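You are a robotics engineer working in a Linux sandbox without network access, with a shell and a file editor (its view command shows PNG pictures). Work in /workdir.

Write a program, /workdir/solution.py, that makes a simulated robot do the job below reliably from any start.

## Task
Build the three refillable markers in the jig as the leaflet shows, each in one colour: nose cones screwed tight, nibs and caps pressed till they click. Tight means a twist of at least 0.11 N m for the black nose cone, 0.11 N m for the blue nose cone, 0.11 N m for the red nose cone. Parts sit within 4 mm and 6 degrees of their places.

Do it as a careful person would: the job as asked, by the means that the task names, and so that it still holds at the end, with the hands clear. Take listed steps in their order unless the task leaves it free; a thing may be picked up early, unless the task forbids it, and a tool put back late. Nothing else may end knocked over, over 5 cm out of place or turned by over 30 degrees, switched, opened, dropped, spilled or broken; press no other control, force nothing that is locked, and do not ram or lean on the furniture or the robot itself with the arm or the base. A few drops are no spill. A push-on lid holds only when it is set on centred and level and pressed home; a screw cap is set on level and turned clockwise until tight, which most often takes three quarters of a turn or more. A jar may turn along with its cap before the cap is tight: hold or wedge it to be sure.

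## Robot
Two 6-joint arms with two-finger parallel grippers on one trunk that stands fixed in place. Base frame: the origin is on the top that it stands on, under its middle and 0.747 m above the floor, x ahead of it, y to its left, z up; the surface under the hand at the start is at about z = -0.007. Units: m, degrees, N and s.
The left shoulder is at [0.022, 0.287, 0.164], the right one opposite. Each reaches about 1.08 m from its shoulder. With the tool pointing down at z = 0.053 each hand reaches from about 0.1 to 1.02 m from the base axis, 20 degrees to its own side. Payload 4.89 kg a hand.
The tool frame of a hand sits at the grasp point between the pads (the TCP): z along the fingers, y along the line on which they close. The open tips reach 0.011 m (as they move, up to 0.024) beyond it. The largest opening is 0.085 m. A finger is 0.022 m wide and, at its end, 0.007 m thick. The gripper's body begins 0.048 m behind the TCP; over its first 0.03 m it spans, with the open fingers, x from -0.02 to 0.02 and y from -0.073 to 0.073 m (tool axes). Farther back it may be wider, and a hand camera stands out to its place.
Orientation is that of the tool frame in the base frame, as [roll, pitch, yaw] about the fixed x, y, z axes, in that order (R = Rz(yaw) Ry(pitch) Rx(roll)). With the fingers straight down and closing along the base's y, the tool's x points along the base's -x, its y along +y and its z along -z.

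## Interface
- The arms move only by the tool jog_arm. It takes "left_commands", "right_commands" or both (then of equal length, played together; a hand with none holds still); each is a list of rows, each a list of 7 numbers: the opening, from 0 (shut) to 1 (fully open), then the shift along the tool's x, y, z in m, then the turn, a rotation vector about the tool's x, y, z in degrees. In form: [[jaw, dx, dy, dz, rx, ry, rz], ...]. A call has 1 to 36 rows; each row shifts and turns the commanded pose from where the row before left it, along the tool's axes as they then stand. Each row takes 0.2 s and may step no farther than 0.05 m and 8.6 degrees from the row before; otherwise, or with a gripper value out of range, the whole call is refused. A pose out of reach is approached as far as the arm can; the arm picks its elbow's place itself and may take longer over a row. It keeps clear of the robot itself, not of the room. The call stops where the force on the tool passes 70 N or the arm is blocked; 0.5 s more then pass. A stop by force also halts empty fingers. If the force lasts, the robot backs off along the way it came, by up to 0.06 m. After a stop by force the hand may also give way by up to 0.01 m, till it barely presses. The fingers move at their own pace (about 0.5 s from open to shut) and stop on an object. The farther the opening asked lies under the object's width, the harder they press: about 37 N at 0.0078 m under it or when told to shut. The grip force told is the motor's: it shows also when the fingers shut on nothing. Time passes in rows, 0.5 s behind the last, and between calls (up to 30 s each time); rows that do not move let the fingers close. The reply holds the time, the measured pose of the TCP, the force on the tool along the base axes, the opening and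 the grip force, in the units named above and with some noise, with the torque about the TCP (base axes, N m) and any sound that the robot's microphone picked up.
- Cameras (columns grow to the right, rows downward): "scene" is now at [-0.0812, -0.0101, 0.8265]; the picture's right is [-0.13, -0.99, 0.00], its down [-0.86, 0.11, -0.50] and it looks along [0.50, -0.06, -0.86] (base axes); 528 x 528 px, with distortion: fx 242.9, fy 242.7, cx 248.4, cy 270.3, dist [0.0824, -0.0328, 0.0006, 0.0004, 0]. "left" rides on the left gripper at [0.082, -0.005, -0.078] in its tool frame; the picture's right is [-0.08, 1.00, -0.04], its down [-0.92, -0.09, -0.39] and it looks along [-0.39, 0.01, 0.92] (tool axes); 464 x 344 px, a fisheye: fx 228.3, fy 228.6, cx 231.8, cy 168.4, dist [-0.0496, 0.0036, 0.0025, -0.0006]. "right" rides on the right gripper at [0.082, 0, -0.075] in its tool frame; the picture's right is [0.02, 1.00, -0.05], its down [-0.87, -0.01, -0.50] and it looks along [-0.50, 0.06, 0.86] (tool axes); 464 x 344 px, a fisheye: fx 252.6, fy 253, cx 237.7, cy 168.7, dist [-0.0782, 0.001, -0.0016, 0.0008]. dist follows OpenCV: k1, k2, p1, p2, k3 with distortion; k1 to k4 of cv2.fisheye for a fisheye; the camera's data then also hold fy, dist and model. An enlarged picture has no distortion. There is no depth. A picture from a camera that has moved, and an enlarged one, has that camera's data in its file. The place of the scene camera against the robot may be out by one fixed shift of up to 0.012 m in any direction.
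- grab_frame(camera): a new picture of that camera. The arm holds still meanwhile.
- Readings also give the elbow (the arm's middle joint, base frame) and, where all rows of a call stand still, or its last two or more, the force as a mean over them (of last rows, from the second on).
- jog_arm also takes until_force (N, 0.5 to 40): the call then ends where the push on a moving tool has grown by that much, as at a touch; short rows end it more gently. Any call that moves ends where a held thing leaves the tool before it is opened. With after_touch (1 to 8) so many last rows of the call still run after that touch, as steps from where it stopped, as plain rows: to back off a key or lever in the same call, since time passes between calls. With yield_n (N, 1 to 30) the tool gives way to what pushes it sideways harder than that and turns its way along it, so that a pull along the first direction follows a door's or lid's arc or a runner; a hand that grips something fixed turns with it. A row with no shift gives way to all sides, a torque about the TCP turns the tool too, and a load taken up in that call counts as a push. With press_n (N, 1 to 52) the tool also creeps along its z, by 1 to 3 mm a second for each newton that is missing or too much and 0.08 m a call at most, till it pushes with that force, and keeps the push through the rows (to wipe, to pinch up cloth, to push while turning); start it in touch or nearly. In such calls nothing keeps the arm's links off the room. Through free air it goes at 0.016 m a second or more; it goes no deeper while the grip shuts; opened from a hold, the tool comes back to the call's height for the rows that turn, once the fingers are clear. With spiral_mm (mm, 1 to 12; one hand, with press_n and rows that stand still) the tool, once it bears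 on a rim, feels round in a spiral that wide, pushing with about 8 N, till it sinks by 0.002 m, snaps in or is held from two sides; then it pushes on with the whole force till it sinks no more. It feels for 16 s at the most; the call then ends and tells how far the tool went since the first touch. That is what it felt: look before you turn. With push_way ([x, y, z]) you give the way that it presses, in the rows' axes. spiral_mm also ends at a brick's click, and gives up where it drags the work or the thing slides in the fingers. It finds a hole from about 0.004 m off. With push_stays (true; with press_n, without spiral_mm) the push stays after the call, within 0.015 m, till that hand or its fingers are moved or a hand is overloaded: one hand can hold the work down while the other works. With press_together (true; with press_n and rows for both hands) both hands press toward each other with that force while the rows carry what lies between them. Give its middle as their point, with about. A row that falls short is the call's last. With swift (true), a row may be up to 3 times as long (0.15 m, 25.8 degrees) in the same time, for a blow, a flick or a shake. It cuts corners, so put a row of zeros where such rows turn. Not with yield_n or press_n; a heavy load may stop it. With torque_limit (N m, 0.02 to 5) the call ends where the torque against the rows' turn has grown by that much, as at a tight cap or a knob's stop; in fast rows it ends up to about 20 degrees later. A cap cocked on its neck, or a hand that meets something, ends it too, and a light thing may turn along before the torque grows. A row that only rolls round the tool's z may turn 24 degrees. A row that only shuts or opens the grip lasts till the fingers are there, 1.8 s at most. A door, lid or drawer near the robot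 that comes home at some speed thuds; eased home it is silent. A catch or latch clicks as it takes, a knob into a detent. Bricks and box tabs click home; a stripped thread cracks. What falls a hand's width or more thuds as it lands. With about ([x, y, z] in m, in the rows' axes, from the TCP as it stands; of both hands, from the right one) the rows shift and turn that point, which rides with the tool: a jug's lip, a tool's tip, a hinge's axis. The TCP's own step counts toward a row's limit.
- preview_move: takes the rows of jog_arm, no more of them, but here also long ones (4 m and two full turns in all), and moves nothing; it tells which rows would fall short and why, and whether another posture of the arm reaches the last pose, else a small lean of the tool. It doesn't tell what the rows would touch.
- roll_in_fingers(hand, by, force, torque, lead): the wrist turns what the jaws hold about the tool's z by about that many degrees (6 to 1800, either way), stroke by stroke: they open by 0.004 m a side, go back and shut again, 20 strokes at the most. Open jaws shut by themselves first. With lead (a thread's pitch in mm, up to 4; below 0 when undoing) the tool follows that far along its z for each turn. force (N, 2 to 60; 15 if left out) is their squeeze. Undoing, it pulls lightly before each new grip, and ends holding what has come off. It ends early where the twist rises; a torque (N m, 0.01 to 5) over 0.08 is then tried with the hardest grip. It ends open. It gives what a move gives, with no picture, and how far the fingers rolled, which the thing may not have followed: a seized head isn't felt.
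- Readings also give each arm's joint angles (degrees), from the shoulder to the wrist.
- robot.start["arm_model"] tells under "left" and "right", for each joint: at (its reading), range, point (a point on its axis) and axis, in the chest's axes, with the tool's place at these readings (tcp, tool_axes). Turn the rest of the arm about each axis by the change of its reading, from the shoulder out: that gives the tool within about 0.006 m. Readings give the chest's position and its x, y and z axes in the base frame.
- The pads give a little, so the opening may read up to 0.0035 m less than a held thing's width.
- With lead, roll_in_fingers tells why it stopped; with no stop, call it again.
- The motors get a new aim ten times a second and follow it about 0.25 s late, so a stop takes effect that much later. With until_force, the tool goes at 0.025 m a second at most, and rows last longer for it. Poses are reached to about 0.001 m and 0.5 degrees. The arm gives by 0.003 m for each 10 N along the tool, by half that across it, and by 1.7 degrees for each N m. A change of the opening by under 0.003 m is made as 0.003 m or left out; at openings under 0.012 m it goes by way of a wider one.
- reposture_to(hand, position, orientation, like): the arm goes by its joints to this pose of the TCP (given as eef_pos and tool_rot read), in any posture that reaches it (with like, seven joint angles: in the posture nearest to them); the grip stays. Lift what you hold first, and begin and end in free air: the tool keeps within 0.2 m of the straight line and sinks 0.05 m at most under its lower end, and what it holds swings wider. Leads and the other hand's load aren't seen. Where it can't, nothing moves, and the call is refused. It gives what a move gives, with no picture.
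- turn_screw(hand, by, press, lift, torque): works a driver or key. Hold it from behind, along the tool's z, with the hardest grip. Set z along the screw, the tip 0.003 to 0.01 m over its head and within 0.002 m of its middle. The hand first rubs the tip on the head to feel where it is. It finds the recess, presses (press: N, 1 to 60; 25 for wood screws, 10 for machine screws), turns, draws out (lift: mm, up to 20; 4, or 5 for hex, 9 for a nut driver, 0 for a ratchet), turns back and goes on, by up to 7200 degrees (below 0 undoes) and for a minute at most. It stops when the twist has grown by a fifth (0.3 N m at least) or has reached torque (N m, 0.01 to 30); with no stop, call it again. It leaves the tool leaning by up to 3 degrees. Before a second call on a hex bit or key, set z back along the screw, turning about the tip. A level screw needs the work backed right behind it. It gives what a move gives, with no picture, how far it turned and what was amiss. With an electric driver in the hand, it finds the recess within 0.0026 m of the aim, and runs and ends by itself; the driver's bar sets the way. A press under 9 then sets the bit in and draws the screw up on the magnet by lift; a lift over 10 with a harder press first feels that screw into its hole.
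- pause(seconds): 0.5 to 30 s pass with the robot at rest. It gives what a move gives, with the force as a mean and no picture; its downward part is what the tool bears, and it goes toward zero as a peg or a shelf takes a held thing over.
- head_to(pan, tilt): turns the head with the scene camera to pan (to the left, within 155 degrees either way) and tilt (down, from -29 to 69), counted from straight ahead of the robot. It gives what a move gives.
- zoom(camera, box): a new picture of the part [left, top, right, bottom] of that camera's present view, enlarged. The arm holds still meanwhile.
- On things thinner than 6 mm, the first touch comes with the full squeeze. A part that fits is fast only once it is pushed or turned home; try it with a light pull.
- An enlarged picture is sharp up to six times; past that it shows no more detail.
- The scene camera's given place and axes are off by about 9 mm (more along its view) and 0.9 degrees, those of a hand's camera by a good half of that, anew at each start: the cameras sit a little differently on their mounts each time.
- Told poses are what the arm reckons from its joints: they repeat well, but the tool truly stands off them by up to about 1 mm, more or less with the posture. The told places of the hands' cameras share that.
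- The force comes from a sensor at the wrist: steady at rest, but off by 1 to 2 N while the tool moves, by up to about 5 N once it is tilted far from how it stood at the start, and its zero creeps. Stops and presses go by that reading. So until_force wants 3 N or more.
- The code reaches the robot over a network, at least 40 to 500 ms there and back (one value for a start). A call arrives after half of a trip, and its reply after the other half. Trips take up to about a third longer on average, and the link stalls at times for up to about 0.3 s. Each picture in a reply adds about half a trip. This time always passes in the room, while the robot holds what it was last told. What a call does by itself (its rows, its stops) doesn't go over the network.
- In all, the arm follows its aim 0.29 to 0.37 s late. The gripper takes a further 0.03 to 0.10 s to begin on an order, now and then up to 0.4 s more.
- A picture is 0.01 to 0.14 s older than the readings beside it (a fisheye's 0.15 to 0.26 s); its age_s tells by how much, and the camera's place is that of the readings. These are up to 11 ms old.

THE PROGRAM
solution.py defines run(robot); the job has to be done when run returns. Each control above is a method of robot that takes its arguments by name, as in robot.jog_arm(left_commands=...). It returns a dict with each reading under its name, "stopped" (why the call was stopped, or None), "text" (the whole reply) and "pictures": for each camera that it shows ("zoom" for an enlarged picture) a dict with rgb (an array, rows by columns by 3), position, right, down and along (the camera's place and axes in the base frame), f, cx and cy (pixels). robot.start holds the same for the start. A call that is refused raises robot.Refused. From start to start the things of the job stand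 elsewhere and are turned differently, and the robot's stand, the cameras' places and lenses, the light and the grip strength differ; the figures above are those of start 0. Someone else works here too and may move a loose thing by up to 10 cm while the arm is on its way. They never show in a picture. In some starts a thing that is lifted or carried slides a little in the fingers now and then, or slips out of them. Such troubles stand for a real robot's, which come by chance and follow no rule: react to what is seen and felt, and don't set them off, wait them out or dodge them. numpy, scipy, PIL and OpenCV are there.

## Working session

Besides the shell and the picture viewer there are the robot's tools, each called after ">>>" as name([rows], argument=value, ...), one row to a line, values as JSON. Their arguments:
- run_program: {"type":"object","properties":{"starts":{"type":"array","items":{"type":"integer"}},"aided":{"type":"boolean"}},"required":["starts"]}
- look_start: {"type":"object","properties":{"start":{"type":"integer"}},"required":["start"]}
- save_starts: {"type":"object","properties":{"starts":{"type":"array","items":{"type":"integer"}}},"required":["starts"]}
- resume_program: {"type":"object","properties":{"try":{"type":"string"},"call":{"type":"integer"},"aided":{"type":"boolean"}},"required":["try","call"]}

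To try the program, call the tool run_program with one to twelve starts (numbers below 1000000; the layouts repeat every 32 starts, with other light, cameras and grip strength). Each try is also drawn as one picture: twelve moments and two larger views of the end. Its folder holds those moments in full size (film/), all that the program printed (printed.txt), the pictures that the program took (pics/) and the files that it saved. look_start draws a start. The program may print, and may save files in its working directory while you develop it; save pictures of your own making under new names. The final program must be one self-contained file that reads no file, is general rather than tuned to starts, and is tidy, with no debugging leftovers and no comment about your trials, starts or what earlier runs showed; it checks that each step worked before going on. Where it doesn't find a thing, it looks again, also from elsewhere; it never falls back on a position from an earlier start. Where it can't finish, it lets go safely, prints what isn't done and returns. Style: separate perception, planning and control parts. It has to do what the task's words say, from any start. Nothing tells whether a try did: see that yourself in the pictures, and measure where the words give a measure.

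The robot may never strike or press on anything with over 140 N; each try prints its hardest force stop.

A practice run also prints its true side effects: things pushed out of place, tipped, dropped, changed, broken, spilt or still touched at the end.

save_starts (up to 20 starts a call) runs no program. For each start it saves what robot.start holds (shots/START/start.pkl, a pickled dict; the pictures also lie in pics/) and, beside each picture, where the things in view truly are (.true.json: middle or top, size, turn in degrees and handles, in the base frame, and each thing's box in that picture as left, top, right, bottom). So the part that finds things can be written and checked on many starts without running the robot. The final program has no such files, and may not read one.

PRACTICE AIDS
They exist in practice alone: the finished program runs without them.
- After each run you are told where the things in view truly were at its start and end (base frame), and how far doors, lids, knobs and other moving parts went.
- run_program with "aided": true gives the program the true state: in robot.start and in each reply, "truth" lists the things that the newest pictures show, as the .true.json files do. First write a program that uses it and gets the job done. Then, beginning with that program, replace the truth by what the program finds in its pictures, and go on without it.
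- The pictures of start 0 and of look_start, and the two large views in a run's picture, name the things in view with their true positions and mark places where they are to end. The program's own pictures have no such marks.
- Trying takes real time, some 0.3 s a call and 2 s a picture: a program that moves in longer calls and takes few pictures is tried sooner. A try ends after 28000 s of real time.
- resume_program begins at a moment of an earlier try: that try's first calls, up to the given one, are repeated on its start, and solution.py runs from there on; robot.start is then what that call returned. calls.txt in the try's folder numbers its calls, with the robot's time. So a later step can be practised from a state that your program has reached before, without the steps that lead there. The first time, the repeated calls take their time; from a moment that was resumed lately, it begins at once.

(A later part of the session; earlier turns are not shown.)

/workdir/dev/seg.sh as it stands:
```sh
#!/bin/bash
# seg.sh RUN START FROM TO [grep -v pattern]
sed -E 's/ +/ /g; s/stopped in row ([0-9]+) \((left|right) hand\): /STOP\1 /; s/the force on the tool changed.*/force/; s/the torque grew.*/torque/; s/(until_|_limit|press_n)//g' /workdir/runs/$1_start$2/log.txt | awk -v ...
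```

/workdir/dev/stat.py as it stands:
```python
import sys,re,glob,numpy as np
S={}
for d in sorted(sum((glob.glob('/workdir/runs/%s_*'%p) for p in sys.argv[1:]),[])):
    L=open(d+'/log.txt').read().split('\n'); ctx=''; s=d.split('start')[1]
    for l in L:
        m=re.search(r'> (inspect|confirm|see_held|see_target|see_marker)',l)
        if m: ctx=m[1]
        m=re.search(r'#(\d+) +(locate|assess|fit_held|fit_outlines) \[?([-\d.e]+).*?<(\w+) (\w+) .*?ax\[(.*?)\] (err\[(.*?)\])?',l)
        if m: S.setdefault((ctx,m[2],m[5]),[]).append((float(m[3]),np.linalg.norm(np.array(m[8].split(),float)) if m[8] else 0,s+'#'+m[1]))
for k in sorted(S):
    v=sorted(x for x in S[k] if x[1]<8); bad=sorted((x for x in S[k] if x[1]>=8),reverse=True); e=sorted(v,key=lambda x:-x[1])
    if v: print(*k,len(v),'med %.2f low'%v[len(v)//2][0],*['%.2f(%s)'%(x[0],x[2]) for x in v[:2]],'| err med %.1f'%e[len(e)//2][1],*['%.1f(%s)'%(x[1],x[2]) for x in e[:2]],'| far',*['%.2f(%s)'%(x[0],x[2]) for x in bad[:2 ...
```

>>> run_program(starts=[10,15,0,2,5,23,24,25,26,28,29,30], aided=true)

```text
start 10: the program ran to its end; ended at 1914 s after 862 calls; force stops 0; side effects: none; picture: runs/035_start10/film.png
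truly, at the start (base frame, m): black barrel middle [0.272, 0.104, 0.024], turned 84.0 degrees; black ink cartridge middle [0.436, 0.217, 0.061], turned 49.0 degrees; blue barrel middle [0.284, 0.232, 0.024], turned -96.0 degrees; blue ink cartridge middle [0.424, 0.089, 0.061], turned 137.0 degrees; red barrel middle [0.278, 0.168, 0.024], turned -96.0 degrees; red ink cartridge middle [0.43, 0.153, 0.061], turned -133.0 degrees; black nose cone middle [0.262, -0.166, 0.019], turned 115.0 degrees; black felt nib middle [0.177, -0.45, 0.009], turned 3.0 degrees; black broad cap middle [0.269, -0.285, 0.018], turned 1.0 degrees; blue nose cone middle [0.462, -0.104, 0.019], turned 162.0 degrees; blue felt nib middle [0.464, -0.416, 0.009], turned -7.0 degrees; blue broad cap middle [0.323, -0.444, 0.018], turned -178.0 degrees; red nose cone middle [0.41, -0.365, 0.019], turned 28.0 degrees; red felt nib middle [0.432, -0.164, 0.009], turned 5.0 degrees; red broad cap middle [0.167, -0.314, 0.018], turned 87.0 degrees; refillable marker leaflet middle [0.635, 0.081, 0.128], turned -96.0 degrees
truly, at the end (base frame, m): black barrel middle [0.371, -0.014, 0.061], turned -124.0 degrees; black ink cartridge middle [0.371, -0.015, 0.07], turned -6.0 degrees; blue barrel middle [0.363, -0.093, 0.061], turned 109.0 degrees; blue ink cartridge middle [0.363, -0.094, 0.07], turned 96.0 degrees; red barrel middle [0.356, -0.172, 0.061], turned 123.0 degrees; red ink cartridge middle [0.356, -0.172, 0.07], turned 174.0 degrees; black nose cone middle [0.371, -0.014, 0.12], turned -126.0 degrees; black felt nib middle [0.371, -0.014, 0.143], turned 28.0 degrees; black broad cap middle [0.371, -0.014, 0.148], turned 113.0 degrees; blue nose cone middle [0.363, -0.093,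 0.12], turned 122.0 degrees; blue felt nib middle [0.363, -0.093, 0.143], turned -18.0 degrees; blue broad cap middle [0.363, -0.093, 0.148], turned -107.0 degrees; red nose cone middle [0.356, -0.172, 0.12], turned 157.0 degrees; red felt nib middle [0.356, -0.172, 0.143], turned -16.0 degrees; red broad cap middle [0.356, -0.172, 0.148], turned -59.0 degrees
1140 black nib: the black nib is no longer where it was
1155 black nib: the black nib is no longer where it was
1352 red cap: stopped in row 4 (right hand): the held thing left the tool; the commanded pose is now the measured o
1380 blue cap: stopped in row 14 (right hand): the held thing left the tool; the commanded pose is now the measured
1540 black cap: it did not go in
1640 red cap: it is the wrong way round in the fingers
1914 All three markers are built.

start 15: the program ran to its end; ended at 1743 s after 790 calls; force stops 0; side effects: none; picture: runs/035_start15/film.png
truly, at the start (base frame, m): black barrel middle [0.177, 0.268, 0.019], turned -81.0 degrees; black ink cartridge middle [0.326, 0.227, 0.055], turned 1.0 degrees; blue barrel middle [0.189, 0.144, 0.019], turned 99.0 degrees; blue ink cartridge middle [0.335, 0.166, 0.055], turned -17.0 degrees; red barrel middle [0.179, 0.205, 0.019], turned -81.0 degrees; red ink cartridge middle [0.317, 0.289, 0.055], turned -47.0 degrees; black nose cone middle [0.438, -0.212, 0.013], turned -83.0 degrees; black felt nib middle [0.457, 0.036, -0.005], turned -8.0 degrees; black broad cap middle [0.411, -0.143, 0.013], turned -124.0 degrees; blue nose cone middle [0.27, -0.29, 0.013], turned 50.0 degrees; blue felt nib middle [0.44, -0.346, 0.004], turned -22.0 degrees; blue broad cap middle [0.44, -0.091, 0.013], turned -93.0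 degrees; red nose cone middle [0.254, -0.16, 0.013], turned 176.0 degrees; red felt nib middle [0.244, -0.239, 0.004], turned 159.0 degrees; red broad cap middle [0.389, -0.266, 0.013], turned 162.0 degrees; refillable marker leaflet middle [0.543, 0.215, 0.123], turned -81.0 degrees
truly, at the end (base frame, m): black barrel middle [0.311, 0.055, 0.055], turned -128.0 degrees; black ink cartridge middle [0.31, 0.055, 0.063], turned -45.0 degrees; blue barrel middle [0.322, -0.02, 0.055], turned 139.0 degrees; blue ink cartridge middle [0.322, -0.021, 0.063], turned -65.0 degrees; red barrel middle [0.334, -0.097, 0.055], turned 129.0 degrees; red ink cartridge middle [0.334, -0.097, 0.064], turned -109.0 degrees; black nose cone middle [0.311, 0.055, 0.113], turned -35.0 degrees; black felt nib middle [0.311, 0.055, 0.135], turned -56.0 degrees; black broad cap middle [0.311, 0.055, 0.139], turned 43.0 degrees; blue nose cone middle [0.322, -0.02, 0.113], turned -90.0 degrees; blue felt nib middle [0.322, -0.02, 0.135], turned -25.0 degrees; blue broad cap middle [0.322, -0.02, 0.139], turned 45.0 degrees; red nose cone middle [0.334, -0.097, 0.113], turned -76.0 degrees; red felt nib middle [0.334, -0.097, 0.135], turned -91.0 degrees; red broad cap middle [0.334, -0.097, 0.139], turned -19.0 degrees
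1110 red nib: the red nib is no longer where it was
1193 black nib: the fingers cannot get at it
1387 black nib: the fingers did not get it
1743 All three markers are built.

start 0: the program ran to its end; ended at 1781 s after 713 calls; force stops 0; side effects: none; picture: runs/035_start0/film.png
truly, at the start (base frame, m): black barrel middle [0.204, 0.18, 0.021], turned 101.0 degrees; black ink cartridge middle [0.361, 0.148, 0.057], turned -127.0 degrees; blue barrel middle [0.192, 0.24, 0.021], turned 101.0 degrees; blue ink cartridge middle [0.349, 0.209, 0.057], turned 94.0 degrees; red barrel middle [0.216, 0.119, 0.021], turned 101.0 degrees; red ink cartridge middle [0.337, 0.269, 0.057], turned -143.0 degrees; black nose cone middle [0.238, -0.262, 0.016], turned -108.0 degrees; black felt nib middle [0.431, 0.001, 0.006], turned 74.0 degrees; black broad cap middle [0.467, -0.322, 0.015], turned 8.0 degrees; blue nose cone middle [0.317, -0.244, 0.016], turned 50.0 degrees; blue felt nib middle [0.368, -0.418, -0.002], turned 21.0 degrees; blue broad cap middle [0.33, -0.308, 0.015], turned -4.0 degrees; red nose cone middle [0.414, -0.236, 0.016], turned -148.0 degrees; red felt nib middle [0.568, -0.339, -0.002], turned -17.0 degrees; red broad cap middle [0.508, -0.166, 0.015], turned 46.0 degrees; refillable marker leaflet middle [0.552, 0.256, 0.126], turned -80.0 degrees
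truly, at the end (base frame, m): black barrel middle [0.342, 0.038, 0.057], turned -123.0 degrees; black ink cartridge middle [0.342, 0.038, 0.066], turned -164.0 degrees; blue barrel middle [0.356, -0.037, 0.057], turned 164.0 degrees; blue ink cartridge middle [0.356, -0.038, 0.065], turned 52.0 degrees; red barrel middle [0.371, -0.112, 0.057], turned -35.0 degrees; red ink cartridge middle [0.371, -0.113, 0.065], turned 149.0 degrees; black nose cone middle [0.342, 0.038, 0.114], turned -102.0 degrees; black felt nib middle [0.342, 0.038, 0.136], turned -25.0 degrees; black broad cap middle [0.342, 0.038, 0.141], turned -173.0 degrees; blue nose cone middle [0.356, -0.037, 0.114], turned 48.0 degrees; blue felt nib middle [0.356, -0.037, 0.136], turned -14.0 degrees; blue broad cap middle [0.356, -0.037, 0.141], turned -13.0 degrees; red nose cone middle [0.371, -0.112, 0.114], turned -150.0 degrees; red felt nib middle [0.371, -0.112, 0.136], turned 175.0 degrees; red broad cap middle [0.371, -0.112, 0.141], turned -65.0 degrees
1781 All three markers are built.

start 2: the program ran to its end; ended at 2027 s after 811 calls; force stops 0; side effects: none; picture: runs/035_start2/film.png
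truly, at the start (base frame, m): black barrel middle [0.273, 0.23, 0.025], turned 93.0 degrees; black ink cartridge middle [0.42, 0.302, 0.062], turned 171.0 degrees; blue barrel middle [0.269, 0.293, 0.025], turned 93.0 degrees; blue ink cartridge middle [0.424, 0.239, 0.062], turned -75.0 degrees; red barrel middle [0.265, 0.357, 0.025], turned 93.0 degrees; red ink cartridge middle [0.416, 0.366, 0.062], turned 58.0 degrees; black nose cone middle [0.236, -0.164, 0.02], turned 100.0 degrees; black felt nib middle [0.373, -0.285, 0.01], turned 54.0 degrees; black broad cap middle [0.502, 0.097, 0.019], turned 33.0 degrees; blue nose cone middle [0.552, -0.062, 0.01], turned -39.0 degrees; blue felt nib middle [0.459, -0.028, 0.01], turned -23.0 degrees; blue broad cap middle [0.414, -0.095, 0.019], turned 19.0 degrees; red nose cone middle [0.47, 0.031, 0.02], turned -148.0 degrees; red felt nib middle [0.327, 0.011, 0.01], turned -47.0 degrees; red broad cap middle [0.232, -0.299, 0.019], turned 109.0 degrees; refillable marker leaflet middle [0.635, 0.252, 0.129], turned -86.0 degrees
truly, at the end (base frame, m): black barrel middle [0.389, 0.13, 0.062], turned -91.0 degrees; black ink cartridge middle [0.389, 0.129, 0.07], turned 117.0 degrees; blue barrel middle [0.393, 0.052, 0.062], turned 96.0 degrees; blue ink cartridge middle [0.394, 0.052, 0.07], turned -122.0 degrees; red barrel middle [0.398, -0.026, 0.062], turned -17.0 degrees; red ink cartridge middle [0.398, -0.026, 0.07], turned -10.0 degrees; black nose cone middle [0.389, 0.13, 0.12], turned -143.0 degrees; black broad cap middle [0.389, 0.13, 0.147], turned -145.0 degrees; blue nose cone middle [0.393, 0.052, 0.12], turned 122.0 degrees; blue felt nib middle [0.393, 0.052, 0.143], turned 30.0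 degrees; blue broad cap middle [0.393, 0.052, 0.147], turned 5.0 degrees; red nose cone middle [0.398, -0.026, 0.12], turned 123.0 degrees; red felt nib middle [0.398, -0.026, 0.143], turned -15.0 degrees; red broad cap middle [0.398, -0.026, 0.147], turned -75.0 degrees
2027 All three markers are built.

start 5: the program ran to its end; ended at 1471 s after 705 calls; force stops 0; side effects: none; picture: runs/035_start5/film.png
truly, at the start (base frame, m): black barrel middle [0.252, 0.224, 0.019], turned 90.0 degrees; black ink cartridge middle [0.401, 0.223, 0.055], turned 76.0 degrees; blue barrel middle [0.252, 0.286, 0.019], turned -90.0 degrees; blue ink cartridge middle [0.401, 0.285, 0.055], turned 113.0 degrees; red barrel middle [0.251, 0.161, 0.019], turned -90.0 degrees; red ink cartridge middle [0.4, 0.16, 0.055], turned -121.0 degrees; black nose cone middle [0.22, -0.376, 0.013], turned 155.0 degrees; black felt nib middle [0.22, 0.105, 0.004], turned -111.0 degrees; black broad cap middle [0.438, -0.09, 0.013], turned 153.0 degrees; blue nose cone middle [0.281, -0.07, 0.013], turned -34.0 degrees; blue felt nib middle [0.437, -0.324, 0.004], turned -176.0 degrees; blue broad cap middle [0.269, -0.314, 0.013], turned -178.0 degrees; red nose cone middle [0.19, -0.215, 0.013], turned -175.0 degrees; red felt nib middle [0.408, -0.151, 0.004], turned 82.0 degrees; red broad cap middle [0.586, -0.253, 0.004], turned -3.0 degrees; refillable marker leaflet middle [0.608, 0.187, 0.123], turned -88.0 degrees
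truly, at the end (base frame, m): black barrel middle [0.358, 0.056, 0.055], turned 56.0 degrees; black ink cartridge middle [0.359, 0.055, 0.063], turned 44.0 degrees; blue barrel middle [0.358, -0.021, 0.055], turned 129.0 degrees; blue ink cartridge middle [0.358, -0.021, 0.064], turned 62.0 degrees; red barrel middle [0.358, -0.098, 0.055], turned 116.0 degrees; red ink cartridge middle [0.358, -0.098, 0.064], turned -158.0 degrees; black nose cone middle [0.358, 0.056, 0.113], turned -143.0 degrees; black felt nib middle [0.358, 0.056, 0.135], turned -32.0 degrees; black broad cap middle [0.358, 0.056, 0.139], turned 28.0 degrees; blue nose cone middle [0.358, -0.021, 0.113], turned 128.0 degrees; blue broad cap middle [0.358, -0.021, 0.139], turned 177.0 degrees; red nose cone middle [0.358, -0.098, 0.113], turned 168.0 degrees; red felt nib middle [0.358, -0.098, 0.135], turned 3.0 degrees; red broad cap middle [0.358, -0.098, 0.139], turned 18.0 degrees
1471 All three markers are built.

start 23: the program ran to its end; ended at 1445 s after 682 calls; force stops 0; side effects: none; picture: runs/035_start23/film.png
truly, at the start (base frame, m): black barrel middle [0.258, 0.31, 0.022], turned -88.0 degrees; black ink cartridge middle [0.406, 0.316, 0.058], turned 57.0 degrees; blue barrel middle [0.26, 0.248, 0.022], turned -88.0 degrees; blue ink cartridge middle [0.411, 0.192, 0.058], turned 35.0 degrees; red barrel middle [0.263, 0.186, 0.022], turned 92.0 degrees; red ink cartridge middle [0.408, 0.254, 0.058], turned -14.0 degrees; black nose cone middle [0.438, -0.374, 0.008], turned -104.0 degrees; black felt nib middle [0.321, -0.116, 0.007], turned -111.0 degrees; black broad cap middle [0.542, -0.138, 0.008], turned 21.0 degrees; blue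 nose cone middle [0.297, 0.046, 0.017], turned -39.0 degrees; blue felt nib middle [0.46, -0.263, 0.007], turned 24.0 degrees; blue broad cap middle [0.322, -0.298, 0.016], turned -18.0 degrees; red nose cone middle [0.291, -0.241, 0.017], turned 143.0 degrees; red felt nib middle [0.419, -0.145, 0.007], turned 73.0 degrees; red broad cap middle [0.497, -0.096, 0.016], turned 84.0 degrees; refillable marker leaflet middle [0.616, 0.222, 0.127], turned -88.0 degrees
truly, at the end (base frame, m): black barrel middle [0.374, 0.086, 0.058], turned -109.0 degrees; black ink cartridge middle [0.374, 0.086, 0.067], turned 1.0 degrees; blue barrel middle [0.377, 0.009, 0.058], turned 120.0 degrees; blue ink cartridge middle [0.378, 0.009, 0.067], turned -7.0 degrees; red barrel middle [0.38, -0.068, 0.058], turned 167.0 degrees; red ink cartridge middle [0.381, -0.068, 0.067], turned -69.0 degrees; black nose cone middle [0.374, 0.086, 0.116], turned 18.0 degrees; black felt nib middle [0.374, 0.086, 0.138], turned -41.0 degrees; black broad cap middle [0.374, 0.086, 0.142], turned -42.0 degrees; blue nose cone middle [0.377, 0.009, 0.116], turned 107.0 degrees; blue felt nib middle [0.377, 0.009, 0.138], turned -10.0 degrees; blue broad cap middle [0.377, 0.009, 0.142], turned -5.0 degrees; red nose cone middle [0.38, -0.068, 0.116], turned -44.0 degrees; red felt nib middle [0.38, -0.068, 0.138], turned -10.0 degrees; red broad cap middle [0.38, -0.068, 0.142], turned -26.0 degrees
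1445 All three markers are built.

start 24: the program ran to its end; ended at 1875 s after 784 calls; force stops 0; side effects: none; picture: runs/035_start24/film.png
truly, at the start (base frame, m): black barrel middle [0.226, 0.221, 0.019], turned 93.0 degrees; black ink cartridge middle [0.386, 0.102, 0.056], turned -56.0 degrees; blue barrel middle [0.233, 0.093, 0.019], turned 93.0 degrees; blue ink cartridge middle [0.382, 0.166, 0.056], turned -6.0 degrees; red barrel middle [0.229, 0.157, 0.019], turned 93.0 degrees; red ink cartridge middle [0.378, 0.23, 0.056], turned 6.0 degrees; black nose cone middle [0.389, -0.345, 0.013], turned 159.0 degrees; black felt nib middle [0.412, -0.179, 0.004], turned -119.0 degrees; black broad cap middle [0.219, -0.379, 0.013], turned -107.0 degrees; blue nose cone middle [0.308, -0.311, 0.013], turned -62.0 degrees; blue felt nib middle [0.46, -0.219, 0.004], turned -8.0 degrees; blue broad cap middle [0.378, -0.422, 0.013], turned -145.0 degrees; red nose cone middle [0.474, -0.276, 0.013], turned 75.0 degrees; red felt nib middle [0.301, -0.358, 0.004], turned -165.0 degrees; red broad cap middle [0.242, -0.318, 0.013], turned -170.0 degrees; refillable marker leaflet middle [0.591, 0.132, 0.123], turned -86.0 degrees
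truly, at the end (base frame, m): black barrel middle [0.349, -0.009, 0.056], turned -100.0 degrees; black ink cartridge middle [0.35, -0.01, 0.065], turned -85.0 degrees; blue barrel middle [0.354, -0.087, 0.056], turned 130.0 degrees; blue ink cartridge middle [0.355, -0.088, 0.065], turned -53.0 degrees; red barrel middle [0.359, -0.166, 0.056], turned 149.0 degrees; red ink cartridge middle [0.359, -0.167, 0.065], turned -54.0 degrees; black nose cone middle [0.349, -0.009, 0.115], turned -122.0 degrees; black felt nib middle [0.349, -0.009, 0.138], turned 3.0 degrees; black broad cap middle [0.349, -0.009, 0.143], turned 64.0 degrees; blue nose cone middle [0.354, -0.087, 0.115], turned -97.0 degrees; blue felt nib middle [0.354, -0.087, 0.138], turned -8.0 degrees; blue broad cap middle [0.354, -0.087, 0.143], turned 4.0 degrees; red nose cone middle [0.359, -0.166, 0.115], turned 148.0 degrees; red felt nib middle [0.359, -0.166, 0.138], turned -16.0 degrees; red broad cap middle [0.359, -0.166, 0.143], turned -95.0 degrees
1573 black nib: the fingers did not get it
1874 All three markers are built.

start 25: the program ran to its end; ended at 1524 s after 711 calls; force stops 0; side effects: none; picture: runs/035_start25/film.png
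truly, at the start (base frame, m): black barrel middle [0.16, 0.231, 0.026], turned 101.0 degrees; black ink cartridge middle [0.32, 0.199, 0.063], turned -129.0 degrees; blue barrel middle [0.172, 0.17, 0.026], turned -79.0 degrees; blue ink cartridge middle [0.332, 0.137, 0.063], turned -31.0 degrees; red barrel middle [0.185, 0.108, 0.026], turned 101.0 degrees; red ink cartridge middle [0.308, 0.261, 0.063], turned -82.0 degrees; black nose cone middle [0.481, -0.253, 0.021], turned 163.0 degrees; black felt nib middle [0.237, -0.016, 0.011], turned -166.0 degrees; black broad cap middle [0.307, -0.393, 0.02], turned -6.0 degrees; blue nose cone middle [0.447, -0.462, 0.012], turned 126.0 degrees; blue felt nib middle [0.527, -0.404, 0.006], turned -75.0 degrees; blue broad cap middle [0.346, -0.202, 0.02], turned 78.0 degrees; red nose cone middle [0.495, -0.348, 0.021], turned 52.0 degrees; red felt nib middle [0.3, -0.319, 0.011], turned 160.0 degrees; red broad cap middle [0.429, -0.271, 0.02], turned 147.0 degrees; refillable marker leaflet middle [0.526, 0.196, 0.13], turned -79.0 degrees
truly, at the end (base frame, m): black barrel middle [0.312, 0.025, 0.063], turned -94.0 degrees; black ink cartridge middle [0.312, 0.024, 0.071], turned -175.0 degrees; blue barrel middle [0.327, -0.051, 0.063], turned 135.0 degrees; blue ink cartridge middle [0.327, -0.051, 0.071], turned -71.0 degrees; red barrel middle [0.342, -0.128, 0.063], turned -24.0 degrees; red ink cartridge middle [0.342, -0.128, 0.071], turned -151.0 degrees; black nose cone middle [0.312, 0.025, 0.121], turned -36.0 degrees; black felt nib middle [0.312, 0.025, 0.144], turned 55.0 degrees; black broad cap middle [0.312, 0.025, 0.148], turned 95.0 degrees; blue nose cone middle [0.327, -0.051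, 0.121], turned 56.0 degrees; blue felt nib middle [0.327, -0.051, 0.144], turned -11.0 degrees; blue broad cap middle [0.327, -0.051, 0.148], turned 12.0 degrees; red nose cone middle [0.342, -0.128, 0.121], turned -140.0 degrees; red felt nib middle [0.342, -0.128, 0.144], turned 11.0 degrees; red broad cap middle [0.342, -0.128, 0.148], turned -3.0 degrees
1524 All three markers are built.

start 26: the program ran to its end; ended at 1683 s after 753 calls; force stops 0; side effects: none; picture: runs/035_start26/film.png
truly, at the start (base frame, m): black barrel middle [0.259, 0.338, 0.019], turned 95.0 degrees; black ink cartridge middle [0.417, 0.288, 0.056], turned -17.0 degrees; blue barrel middle [0.265, 0.274, 0.019], turned 95.0 degrees; blue ink cartridge middle [0.423, 0.224, 0.056], turned -97.0 degrees; red barrel middle [0.271, 0.21, 0.019], turned 95.0 degrees; red ink cartridge middle [0.411, 0.352, 0.056], turned 11.0 degrees; black nose cone middle [0.22, 0.168, 0.014], turned 1.0 degrees; black felt nib middle [0.582, -0.193, -0.005], turned 16.0 degrees; black broad cap middle [0.323, -0.005, 0.013], turned -112.0 degrees; blue nose cone middle [0.323, 0.057, 0.014], turned -114.0 degrees; blue felt nib middle [0.415, -0.181, 0.004], turned 5.0 degrees; blue broad cap middle [0.477, 0.129, 0.013], turned -125.0 degrees; red nose cone middle [0.317, -0.315, 0.014], turned -168.0 degrees; red felt nib middle [0.468, -0.075, 0.004], turned 21.0 degrees; red broad cap middle [0.315, -0.191, 0.013], turned 121.0 degrees; refillable marker leaflet middle [0.632, 0.204, 0.123], turned -84.0 degrees
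truly, at the end (base frame, m): black barrel middle [0.39, 0.113, 0.056], turned -73.0 degrees; black ink cartridge middle [0.391, 0.113, 0.065], turned -45.0 degrees; blue barrel middle [0.398, 0.034, 0.056], turned 166.0 degrees; blue ink cartridge middle [0.398, 0.034, 0.065], turned -136.0 degrees; red barrel middle [0.405, -0.044, 0.056], turned 168.0 degrees; red ink cartridge middle [0.406, -0.045, 0.065], turned -57.0 degrees; black nose cone middle [0.39, 0.113, 0.116], turned -100.0 degrees; black felt nib middle [0.39, 0.113, 0.139], turned -161.0 degrees; black broad cap middle [0.39, 0.113, 0.143], turned 3.0 degrees; blue nose cone middle [0.398, 0.034, 0.116], turned -141.0 degrees; blue broad cap middle [0.398, 0.034, 0.143], turned -148.0 degrees; red nose cone middle [0.405, -0.044, 0.116], turned 11.0 degrees; red felt nib middle [0.405, -0.044, 0.139], turned 5.0 degrees; red broad cap middle [0.405, -0.044, 0.143], turned 19.0 degrees
1683 All three markers are built.

start 28: the program ran to its end; ended at 1668 s after 731 calls; force stops 0; side effects: none; picture: runs/035_start28/film.png
truly, at the start (base frame, m): black barrel middle [0.192, 0.193, 0.02], turned 89.0 degrees; black ink cartridge middle [0.341, 0.251, 0.055], turned -178.0 degrees; blue barrel middle [0.194, 0.254, 0.02], turned 89.0 degrees; blue ink cartridge middle [0.339, 0.189, 0.055], turned 81.0 degrees; red barrel middle [0.195, 0.316, 0.02], turned 90.0 degrees; red ink cartridge middle [0.342, 0.312, 0.055], turned -57.0 degrees; black nose cone middle [0.222, -0.217, 0.014], turned -32.0 degrees; black felt nib middle [0.369, -0.249, 0.005], turned 77.0 degrees; black broad cap middle [0.212, -0.001, 0.014], turned 68.0 degrees; blue nose cone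 middle [0.434, -0.05, 0.008], turned -31.0 degrees; blue felt nib middle [0.193, -0.272, 0.005], turned 57.0 degrees; blue broad cap middle [0.426, -0.367, 0.005], turned -122.0 degrees; red nose cone middle [0.366, -0.149, 0.014], turned -108.0 degrees; red felt nib middle [0.213, -0.044, 0.005], turned -43.0 degrees; red broad cap middle [0.404, 0.16, 0.014], turned 74.0 degrees; refillable marker leaflet middle [0.546, 0.201, 0.124], turned -91.0 degrees
truly, at the end (base frame, m): black barrel middle [0.296, 0.086, 0.055], turned -110.0 degrees; black ink cartridge middle [0.296, 0.086, 0.064], turned 138.0 degrees; blue barrel middle [0.294, 0.01, 0.055], turned 144.0 degrees; blue ink cartridge middle [0.294, 0.009, 0.064], turned 35.0 degrees; red barrel middle [0.292, -0.066, 0.055], turned 114.0 degrees; red ink cartridge middle [0.291, -0.066, 0.064], turned -145.0 degrees; black nose cone middle [0.296, 0.086, 0.113], turned -45.0 degrees; black felt nib middle [0.296, 0.086, 0.135], turned 35.0 degrees; black broad cap middle [0.296, 0.086, 0.139], turned -7.0 degrees; blue nose cone middle [0.294, 0.01, 0.113], turned 96.0 degrees; blue broad cap middle [0.294, 0.01, 0.139], turned -8.0 degrees; red nose cone middle [0.292, -0.066, 0.113], turned -148.0 degrees; red felt nib middle [0.292, -0.066, 0.135], turned -26.0 degrees; red broad cap middle [0.292, -0.066, 0.139], turned 125.0 degrees
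1668 All three markers are built.

start 29: the program ran to its end; ended at 1585 s after 655 calls; force stops 0; side effects: none; picture: runs/035_start29/film.png
truly, at the start (base frame, m): black barrel middle [0.275, 0.299, 0.019], turned 90.0 degrees; black ink cartridge middle [0.422, 0.3, 0.055], turned -139.0 degrees; blue barrel middle [0.275, 0.237, 0.019], turned 90.0 degrees; blue ink cartridge middle [0.422, 0.238, 0.055], turned 67.0 degrees; red barrel middle [0.275, 0.36, 0.019], turned 90.0 degrees; red ink cartridge middle [0.421, 0.361, 0.055], turned 32.0 degrees; black nose cone middle [0.268, -0.322, 0.006], turned 48.0 degrees; black felt nib middle [0.209, -0.18, 0.005], turned 150.0 degrees; black broad cap middle [0.504, 0.034, 0.014], turned 3.0 degrees; blue nose cone middle [0.453, -0.157, 0.014], turned 142.0 degrees; blue felt nib middle [0.294, -0.066, 0.005], turned 45.0 degrees; blue broad cap middle [0.399, -0.136, 0.014], turned 46.0 degrees; red nose cone middle [0.345, -0.343, 0.006], turned 66.0 degrees; red felt nib middle [0.301, -0.26, 0.005], turned -44.0 degrees; red broad cap middle [0.308, -0.177, 0.014], turned 127.0 degrees; refillable marker leaflet middle [0.623, 0.266, 0.124], turned -90.0 degrees
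truly, at the end (base frame, m): black barrel middle [0.381, 0.134, 0.055], turned -87.0 degrees; black ink cartridge middle [0.382, 0.134, 0.063], turned 180.0 degrees; blue barrel middle [0.381, 0.059, 0.055], turned 161.0 degrees; blue ink cartridge middle [0.382, 0.058, 0.063], turned 28.0 degrees; red barrel middle [0.382, -0.017, 0.055], turned -10.0 degrees; red ink cartridge middle [0.382, -0.016, 0.063], turned -31.0 degrees; black nose cone middle [0.381, 0.134, 0.112], turned -121.0 degrees; black broad cap middle [0.381, 0.134, 0.138], turned 103.0 degrees; blue nose cone middle [0.381, 0.059, 0.112], turned 79.0 degrees; blue felt nib middle [0.381, 0.059, 0.134], turned -5.0 degrees; blue broad cap middle [0.381, 0.059, 0.138], turned -36.0 degrees; red nose cone middle [0.382, -0.017, 0.112], turned 170.0 degrees; red felt nib middle [0.382, -0.017, 0.134], turned -45.0 degrees; red broad cap middle [0.382, -0.017, 0.138], turned -75.0 degrees
1585 All three markers are built.

start 30: the program ran to its end; ended at 1574 s after 693 calls; force stops 0; side effects: none; picture: runs/035_start30/film.png
truly, at the start (base frame, m): black barrel middle [0.17, 0.146, 0.027], turned 96.0 degrees; black ink cartridge middle [0.314, 0.224, 0.064], turned -31.0 degrees; blue barrel middle [0.164, 0.209, 0.027], turned 96.0 degrees; blue ink cartridge middle [0.308, 0.287, 0.064], turned -110.0 degrees; red barrel middle [0.158, 0.272, 0.027], turned -85.0 degrees; red ink cartridge middle [0.32, 0.161, 0.064], turned 77.0 degrees; black nose cone middle [0.187, -0.398, 0.022], turned -16.0 degrees; black felt nib middle [0.259, -0.328, 0.012], turned 24.0 degrees; black broad cap middle [0.217, -0.163, 0.021], turned 101.0 degrees; blue nose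 cone middle [0.236, -0.247, 0.022], turned -129.0 degrees; blue felt nib middle [0.138, -0.215, 0.012], turned -4.0 degrees; blue broad cap middle [0.416, -0.057, 0.021], turned 11.0 degrees; red nose cone middle [0.35, -0.182, 0.022], turned 135.0 degrees; red felt nib middle [0.323, -0.347, 0.012], turned 9.0 degrees; red broad cap middle [0.474, -0.375, 0.018], turned 23.0 degrees; refillable marker leaflet middle [0.529, 0.197, 0.131], turned -84.0 degrees
truly, at the end (base frame, m): black barrel middle [0.289, 0.05, 0.064], turned -111.0 degrees; black ink cartridge middle [0.289, 0.049, 0.073], turned -73.0 degrees; blue barrel middle [0.296, -0.027, 0.064], turned 130.0 degrees; blue ink cartridge middle [0.296, -0.028, 0.073], turned 179.0 degrees; red barrel middle [0.304, -0.104, 0.064], turned 107.0 degrees; red ink cartridge middle [0.305, -0.105, 0.073], turned 38.0 degrees; black nose cone middle [0.289, 0.05, 0.122], turned 87.0 degrees; black felt nib middle [0.289, 0.05, 0.145], turned 54.0 degrees; black broad cap middle [0.289, 0.05, 0.149], turned -23.0 degrees; blue nose cone middle [0.296, -0.027, 0.122], turned 4.0 degrees; blue felt nib middle [0.296, -0.027, 0.145], turned -4.0 degrees; blue broad cap middle [0.296, -0.027, 0.149], turned 43.0 degrees; red nose cone middle [0.304, -0.104, 0.122], turned 33.0 degrees; red felt nib middle [0.304, -0.104, 0.145], turned -124.0 degrees; red broad cap middle [0.304, -0.104, 0.149], turned 174.0 degrees
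1072 red nib: the fingers did not get it
1574 All three markers are built.
```

```bash
cd /workdir && cp -r src /tmp/src_035; grep -c leant runs/035_*/log.txt | grep -v ':0'; grep -c "out of reach" runs/035_*/log.txt | grep -v ':0'; python dev/stat.py 035; grep -n PRINT runs/035_start{10,15,24,30}/log.txt | cut -c1-120; grep -ho "heard.*" runs/035_*/log.txt | cut -c1-30 | sort | uniq -c
```

```text
runs/035_start30/log.txt:1
confirm fit_outlines barrel 90 med 0.83 low 0.56(28#149) 0.67(5#103) | err med 0.7 1.3(26#124) 1.3(26#124) | far
confirm fit_outlines cap 90 med 0.84 low 0.58(15#766) 0.60(0#657) | err med 0.7 1.7(25#593) 1.7(25#593) | far
confirm fit_outlines cartridge 72 med 0.91 low 0.81(5#127) 0.81(5#127) | err med 0.8 1.4(5#127) 1.4(5#127) | far
confirm fit_outlines cone 94 med 0.88 low 0.60(29#398) 0.61(30#373) | err med 0.8 1.6(5#440) 1.6(5#440) | far
confirm fit_outlines nib 112 med 0.85 low 0.37(10#543) 0.44(10#536) | err med 0.7 1.5(30#503) 1.4(30#503) | far 0.66(15#515) 0.00(15#515)
inspect locate barrel 90 med 0.83 low 0.65(15#108) 0.66(2#131) | err med 0.8 2.5(23#98) 2.1(29#90) | far
inspect locate cap 90 med 0.86 low 0.53(26#722) 0.54(28#698) | err med 0.7 1.9(30#660) 1.8(30#628) | far 0.55(28#456) 0.53(26#443)
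inspect locate cartridge 72 med 0.84 low 0.69(26#208) 0.73(5#125) | err med 0.7 2.4(26#208) 2.2(26#170) | far
inspect locate cone 94 med 0.85 low 0.59(5#304) 0.61(28#440) | err med 0.8 1.7(30#370) 1.4(5#420) | far 0.53(25#563) 0.49(23#656)
inspect locate nib 116 med 0.88 low 0.36(25#501) 0.49(24#627) | err med 0.7 3.2(15#657) 2.8(25#501) | far 0.00(15#557)
see_held fit_held barrel 36 med 0.69 low 0.33(2#144) 0.46(29#151) | err med 1.0 4.4(30#57) 3.9(0#56) | far
see_held fit_held cap 41 med 0.78 low 0.44(23#666) 0.46(29#631) | err med 0.8 2.0(23#604) 1.7(30#678) | far
see_held fit_held cartridge 36 med 0.96 low 0.77(23#135) 0.83(29#249) | err med 0.8 2.4(5#134) 1.5(30#134) | far
see_held fit_held cone 36 med 0.80 low 0.51(23#438) 0.58(5#450) | err med 0.9 2.7(5#450) 2.1(0#252) | far
see_held fit_held nib 72 med 0.77 low 0.44(24#670) 0.58(2#609) | err med 1.3 3.1(24#610) 3.0(23#511) | far
see_marker fit_outlines cap 36 med 0.71 low 0.63(28#730) 0.63(28#696) | err med 0.8 1.1(15#730) 1.1(0#712) | far
see_marker fit_outlines cartridge 36 med 0.90 low 0.78(10#165) 0.82(5#227) | err med 0.7 1.7(26#280) 1.6(0#235) | far
see_marker fit_outlines cone 36 med 0.91 low 0.83(28#437) 0.83(24#446) | err med 0.7 1.7(15#509) 1.6(24#446) | far
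see_marker fit_outlines mouth 36 med 0.97 low 0.94(0#91) 0.95(24#92) | err med 0.0 0.0(0#91) 0.0(24#92) | far
see_marker fit_outlines nib 36 med 0.74 low 0.63(24#625) 0.65(23#560) | err med 0.7 1.4(15#692) 1.3(30#590) | far
see_target fit_outlines cartridge 36 med 0.71 low 0.41(5#449) 0.48(29#404) | err med 1.0 1.7(2#465) 1.7(24#464) | far
see_target fit_outlines cone 36 med 0.94 low 0.45(29#527) 0.63(2#667) | err med 0.8 2.3(29#527) 1.9(15#530) | far
see_target fit_outlines dot 36 med 1.00 low 0.95(23#84) 0.96(15#117) | err med 0.0 0.0(23#84) 0.0(15#117) | far
see_target fit_outlines mouth 36 med 0.94 low 0.60(5#169) 0.63(5#206) | err med 0.0 0.0(5#169) 0.0(5#206) | far
see_target fit_outlines nib 41 med 0.69 low 0.00(0#663) 0.43(24#764) | err med 0.8 1.4(10#733) 1.3(5#687) | far
runs/035_start10/log.txt:859:1140.0 #536  PRINT black nib: the black nib is no longer where it was
runs/035_start10/log.txt:879:1154.6 #543  PRINT black nib: the black nib is no longer where it was
runs/035_start10/log.txt:1036:1352.4 #626  PRINT red cap: stopped in row 4 (right hand): the held thing left the tool; t
runs/035_start10/log.txt:1067:1380.5 #639  PRINT blue cap: stopped in row 14 (right hand): the held thing left the tool;
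runs/035_start10/log.txt:1167:1540.4 #698  PRINT black cap: it did not go in
runs/035_start10/log.txt:1252:1639.5 #739  PRINT red cap: it is the wrong way round in the fingers
runs/035_start10/log.txt:1477:1914.2 #862  PRINT All three markers are built.
runs/035_start15/log.txt:771:1110.0 #515  PRINT red nib: the red nib is no longer where it was
runs/035_start15/log.txt:846:1193.0 #555  PRINT black nib: the fingers cannot get at it
runs/035_start15/log.txt:1002:1386.6 #638  PRINT black nib: the fingers did not get it
runs/035_start15/log.txt:1276:1743.0 #790  PRINT All three markers are built.
runs/035_start24/log.txt:1009:1572.8 #657  PRINT black nib: the fingers did not get it
runs/035_start24/log.txt:1241:1874.4 #784  PRINT All three markers are built.
runs/035_start30/log.txt:746:1071.7 #474  PRINT red nib: the fingers did not get it
runs/035_start30/log.txt:1153:1573.5 #693  PRINT All three markers are built.
     34 heard: snap
     10 heard: snap stopped in row 19 
     24 heard: snap stopped in row 20 
      4 heard: snap stopped in row 21 
```

```bash
cd /workdir && W=165 dev/seg.sh 035 10 622 698 'pic |> inspect|> confirm|< confirm|locate|> see_|< see_held' | head -110
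```

```text
 #622 jog r 12 {force: 4} [.1705 -.2926 .0321] 136.3 F [2.4 -2.5 .2] M -.23 w .04 .1
 #623 jog r 2 [.1708 -.2927 .0308] 136.3 F [2.1 -1.9 -.2] M -.19 w .04 .1
 #624 jog r 2 [.1708 -.2927 .0309] 136.3 F [1.9 -2.0 -.2] M -.17 w .04 .1
 #624 < reach <G c6.1 m6.0 w28 MOVE>
 #624 > lift right <G c6.1 m6.0 w28 MOVE> <red cap [ .1702 -.3142 .0179] ax[-.03 -1. -. ] err[ .2 -.2 -.1] tilt90>
 #625 jog r 2 [.1706 -.2927 .0319] 136.1 F [1.1 -2.4 -.6] M -.12 w .0273 22.6
 #626 jog r 4 [.1707 -.2927 .0659] 136.4 F [1.7 -2.8 -1.3] M -.21 w .0235 .1 STOP4 the held thing left the tool; the commanded pose is now the measured one
 #626 ! lift Trouble(STOP4 the held thing left the tool; the commanded pose is now the measured one)
 #626 > take_back right <G c6.1 m6.0 w28 MOVE>
 #626 ! add Trouble(STOP4 the held thing left the tool; the commanded pose is now the measured one)
 #626 PRINT red cap: STOP4 the held thing left the tool; the commanded pose is now the measured one
 #626 > add cap blue
 #627 jog r 14 [.3322 -.4369 .0916] 124.6 F [.5 -.1 -1.0] M -.02 w .0853 .0
 #629 jog r 17 [.3312 -.4451 .0917] 5.5 F [.2 -.6 -.3] M .0 w .0853 .1
 #630 < inspect [<blue cap [ .324 -.4414 .0177] ax[1. .07 . ] err[-. -.4 -.3] tilt90> [pic130 pic131]]
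 #630 > reach right <G c2.2 m6.0 w28 > <blue cap [ .324 -.4414 .0177] ax[1. .07 . ] err[-. -.4 -.3] tilt90> [pic130 pic131]
 #631 jog r 22 [.3476 -.4401 .0683] 157.2 F [-.2 -.3 -.8] M -.01 w .04 .1
 #632 fit_outlines .91 n168 [-.1 -. .4] <blue cap [ .3238 -.4414 .018 ] ax[1. .07 .01] err[-.2 -.4 -. ] tilt90>
 #632 fit_outlines .89 n56 [-. -. .] <blue cap [ .3238 -.4414 .018 ] ax[1. .07 .01] err[-.2 -.4 -. ] tilt90>
 #633 jog r 2 [.3477 -.4391 .0643] 157.2 F [-.5 .5 -1.2] M .06 w .04 .1
 #634 jog r 2 [.3475 -.4401 .0642] 157.1 F [-.2 .2 -1.0] M .03 w .04 .0
 #635 jog r 2 [.3469 -.4399 .0634] 157.1 F [-.8 .4 -.7] M .04 w .04 .0
 #636 jog r 12 {force: 4} [.3471 -.4394 .0334] 157.5 F [.2 -.5 -.1] M -.03 w .04 .0
 #636 < reach <G c2.2 m6.0 w28 >
 #636 > lift right <G c2.2 m6.0 w28 > <blue cap [ .3238 -.4414 .018 ] ax[1. .07 .01] err[-.2 -.4 -. ] tilt90>
 #637 jog r 2 [.3471 -.4394 .0334] 157.5 F [.1 .0 .1] M .01 w .0275 22.4
 #638 jog r 4 [.3475 -.4392 .0681] 157.5 F [-.2 .1 -1.4] M -.01 w .0275 22.8
 #638 > insert right
 #639 jog r 26 [.3931 -.2677 .1574] 77.8 F [-1.9 .1 .5] M -.1 w .0223 .0 STOP14 the held thing left the tool; the commanded pose is now the measured one
 #639 ! insert Trouble(STOP14 the held thing left the tool; the commanded pose is now the measured one)
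 #639 > take_back right <G c2.2 m6.0 w28 >
 #639 ! add Trouble(STOP14 the held thing left the tool; the commanded pose is now the measured one)
 #639 PRINT blue cap: STOP14 the held thing left the tool; the commanded pose is now the measured one
 #639 > add cap black
 #640 jog r 15 [.2807 -.2809 .0918] 167.1 F [.0 .0 -1.4] M .01 w .0853 .1
 #642 jog r 23 [.2711 -.2731 .0912] 103.5 F [.9 -1.2 .0] M -.02 w .0853 .0
 #643 < inspect [<black cap [ .2703 -.2825 .0178] ax[ 1. -.01 -. ] err[ .3 -.5 -.2] tilt90> [pic133 pic134]]
 #643 > reach right <G c1.0 m6.0 w28 > <black cap [ .2703 -.2825 .0178] ax[ 1. -.01 -. ] err[ .3 -.5 -.2] tilt90> [pic133 pic134]
 #644 jog r 16 [.2809 -.2821 .0679] 1.4 F [-.3 .2 -.9] M .01 w .0397 .0
 #645 fit_outlines .78 n168 [.3 1. .2] <black cap [ .2706 -.2814 .0179] ax[ 1. -.02 . ] err[ .6 .6 -.1] tilt90>
 #645 fit_outlines .85 n56 [-. . .] <black cap [ .2706 -.2814 .0178] ax[ 1. -.02 . ] err[ .6 .6 -.2] tilt90>
 #646 jog r 2 [.2816 -.2815 .0639] 1.0 F [-.2 .1 -.5] M .02 w .0397 .1
 #647 jog r 12 {force: 4} [.2817 -.2816 .0342] 1.0 F [-.3 .1 -.7] M .0 w .0397 .0
 #648 jog r 2 [.2817 -.2816 .0331] 1.0 F [-.4 .3 -.5] M .01 w .0397 .0
 #648 < reach <G c1.0 m6.0 w28 >
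 #648 > lift right <G c1.0 m6.0 w28 > <black cap [ .2706 -.2814 .0179] ax[ 1. -.02 . ] err[ .6 .6 -.1] tilt90>
 #649 jog r 2 [.2817 -.2817 .0329] 1.2 F [-.7 .9 -.2] M .06 w .0273 22.2
 #650 jog r 4 [.2814 -.2816 .0687] 1.3 F [-.4 .3 -.9] M .0 w .0273 22.5
 #650 > insert right
 #651 jog r 29 [.3569 -.0197 .2067] 15.5 F [-2.4 -5.4 4.9] M .54 w .0273 22.1
 #652 fit_outlines .83 n88 [-.1 .3 -.1] <black nib [ .371 -.0142 .1435] ax[.01 . 1. ] err[-. -.2 .5] tilt0>
 #652 < see_target [-.0001 .0003 -. ]
 #653 fit_held [.8488 <black cap [ .3709 -.0142 .1951] ax[.01 . 1. ] err[-.1 -.2 .1] tilt179>] was err[-.1 -.6 .4] tilt179
 #654 jog r 4 [.3569 -.0196 .2046] 15.9 F [-2.1 -5.4 5.2] M .57 w .0273 22.0
 #655 jog r 2 [.3576 -.0199 .1976] 15.9 F [-1.3 -5.3 5.3] M .57 w .0273 22.8
 #656 jog r 23 {force: 4} [.3571 -.0195 .1924] 15.9 F [-1.4 -4.8 7.1] M .51 w .0273 22.8 STOP7 force
 #657 jog r 30 {force: 8} [.357 -.0196 .1922] 15.8 F [-1.4 -4.6 6.8] M .48 w .0273 22.6 STOP6 force
 #658 jog r 5 {: 10 spiral_mm: 4} [.3576 -.0203 .1921] 15.9 F [-1.6 -5.6 13.4] M .59 w .0273 22.7 the right tool went since the first touch: [.0004 -.0005 .0]
 #659 jog r 2 [.3578 -.0205 .2044] 15.4 F [-1.0 -5.5 4.5] M .58 w .0273 22.2
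 #660 jog r 4 [.3576 -.0195 .2074] 15.7 F [-1.8 -4.8 4.5] M .49 w .0273 22.4
 #661 fit_outlines .83 n88 [-.1 .1 -.2] <black nib [ .371 -.0144 .1434] ax[.01 . 1. ] err[. .6 .4] tilt0>
 #661 < see_target [-.0001 .0001 -. ]
 #662 fit_held [.869 <black cap [ .3718 -.0142 .1959] ax[ . -.01 1. ] err[-.2 -.2 .9] tilt179>] was err[-.4 .1 .9] tilt179
 #663 jog r 4 [.3573 -.0199 .2042] 15.5 F [-1.1 -5.5 4.8] M .6 w .0273 22.6
 #664 jog r 2 [.3586 -.0198 .1975] 16.2 F [-2.1 -5.1 5.4] M .52 w .0273 22.4
 #665 jog r 2 [.3576 -.0189 .1975] 15.5 F [-1.7 -5.5 5.1] M .57 w .0273 22.3
 #666 jog r 2 [.359 -.0193 .1974] 15.4 F [-1.2 -6.1 4.7] M .65 w .0273 22.7
 #667 jog r 23 {force: 4} [.3586 -.0196 .1923] 15.4 F [-1.6 -5.0 6.4] M .51 w .0273 22.3 STOP7 force
 #668 jog r 30 {force: 8} [.3583 -.0196 .1923] 15.4 F [-1.4 -5.0 7.6] M .54 w .0273 22.6 STOP5 force
 #669 jog r 5 {: 10 spiral_mm: 4} [.3583 -.0188 .192] 16.2 F [-2.0 -5.9 13.2] M .6 w .0273 23.0 the right tool went since the first touch: [-.0001 .0007 .0]
 #670 jog r 2 [.3587 -.0181 .2049] 15.7 F [-1.4 -5.7 3.8] M .59 w .0273 22.1
 #671 jog r 4 [.3572 -.0202 .2072] 15.5 F [-1.4 -5.6 4.5] M .57 w .0273 22.2
 #672 fit_outlines .83 n88 [-.1 .1 -.2] <black nib [ .371 -.0144 .1433] ax[.01 . 1. ] err[1. .6 .3] tilt0>
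 #672 < see_target [-.0001 .0001 -. ]
 #673 fit_held [.8326 <black cap [ .3713 -.0147 .1955] ax[.01 . 1. ] err[-.7 .3 .5] tilt179>] was err[-.7 . .6] tilt179
 #674 jog r 4 [.3571 -.0194 .2043] 15.5 F [-1.4 -5.2 4.8] M .56 w .0273 22.3
 #675 jog r 2 [.3564 -.0193 .1975] 15.8 F [-1.2 -5.7 4.5] M .62 w .0273 22.7
 #676 jog r 2 [.3564 -.018 .1975] 16.1 F [-1.4 -5.5 5.3] M .59 w .0273 22.7
 #677 jog r 2 [.3564 -.019 .1975] 15.6 F [-1.7 -5.3 5.1] M .55 w .0273 22.3
 #678 jog r 23 {force: 4} [.3561 -.0192 .1924] 15.6 F [-1.7 -5.5 6.4] M .59 w .0273 22.3 STOP7 force
 #679 jog r 30 {force: 8} [.3559 -.0192 .1923] 15.5 F [-1.6 -5.4 6.1] M .59 w .0273 23.1 STOP6 force
 #680 jog r 5 {: 10 spiral_mm: 4} [.356 -.0183 .192] 16.4 F [-1.7 -5.1 13.2] M .5 w .0273 22.4 the right tool went since the first touch: [.0001 .0006 .0]
 #681 jog r 2 [.3565 -.0184 .205] 15.7 F [-1.7 -5.3 4.4] M .52 w .0273 22.5
 #682 jog r 4 [.3576 -.0194 .207] 15.7 F [-1.6 -4.7 4.4] M .45 w .0273 22.7
 #683 fit_outlines .85 n89 [-. . -.2] <black nib [ .371 -.0145 .1434] ax[.01 . 1. ] err[1. .5 .4] tilt0>
 #683 < see_target [-. . -.]
 #684 fit_held [.8454 <black cap [ .3718 -.0143 .1954] ax[.01 .01 1. ] err[-.2 -.3 .4] tilt178>] was err[-.3 -. .2] tilt178
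 #685 jog r 4 [.3573 -.0198 .205] 15.3 F [-1.6 -6.2 4.3] M .67 w .0273 22.6
 #686 jog r 2 [.3561 -.0205 .1967] 15.7 F [-1.2 -5.4 5.3] M .6 w .0273 22.0
 #687 jog r 2 [.3562 -.0207 .197] 15.8 F [-1.1 -5.7 5.2] M .65 w .0273 22.2
 #688 jog r 23 {force: 4} [.3561 -.0207 .1925] 15.8 F [-1.3 -5.1 6.7] M .55 w .0273 22.9 STOP7 force
 #689 jog r 30 {force: 8} [.356 -.0208 .1923] 15.8 F [-1.3 -5.2 5.9] M .56 w .0273 22.5 STOP6 force
 #690 jog r 5 {: 10 spiral_mm: 4} [.3574 -.0217 .192] 16.5 F [-1.5 -5.3 14.0] M .6 w .0273 22.7 the right tool went since the first touch: [.0013 -.0007 .0]
 #691 jog r 2 [.3576 -.0209 .2047] 15.6 F [-1.3 -5.6 4.1] M .59 w .0273 23.0
 #691 ! insert Trouble(it did not go in)
 #691 > take_back right <G c1.0 m6.0 w28 >
 #691 > lay_down right [ .2813 -.2816 .0335] .03965
 #692 jog r 29 [.2808 -.2824 .07] 1.1 F [-.1 -.2 -1.2] M .01 w .0273 22.1
 #693 jog r 2 [.281 -.2824 .0693] 1.1 F [.3 -.1 -1.2] M .03 w .0273 22.5
 #694 jog r 2 [.2809 -.2812 .0691] 1.6 F [-.3 -.3 -1.5] M .01 w .0273 22.6
 #695 jog r 2 [.282 -.2815 .0681] 1.6 F [.2 .2 -1.3] M .02 w .0273 22.7
 #696 jog r 18 {force: 4} [.2809 -.2819 .0331] 1.5 F [-.2 .6 -.3] M .03 w .0273 22.9 STOP18 force
 #696 > let_go right .03965
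 #697 jog r 2 [.281 -.2819 .0331] 1.5 F [.7 .2 -1.2] M .02 w .0391 .1
 #698 jog r 4 [.2808 -.2819 .0692] 1.5 F [-.2 -.8 -1.4] M -.08 w .0391 .0
 #698 < let_go <black cap [ .2697 -.2818 .0178] ax[ 1. -.02 .01] err[-102.3 -267.8 -177.2] tilt178>
 #698 ! add Trouble(it did not go in)
 #698 PRINT black cap: it did not go in
 #698 > add cap red
 #698 > look_over [ .1701 -.3142 .004 ]
```

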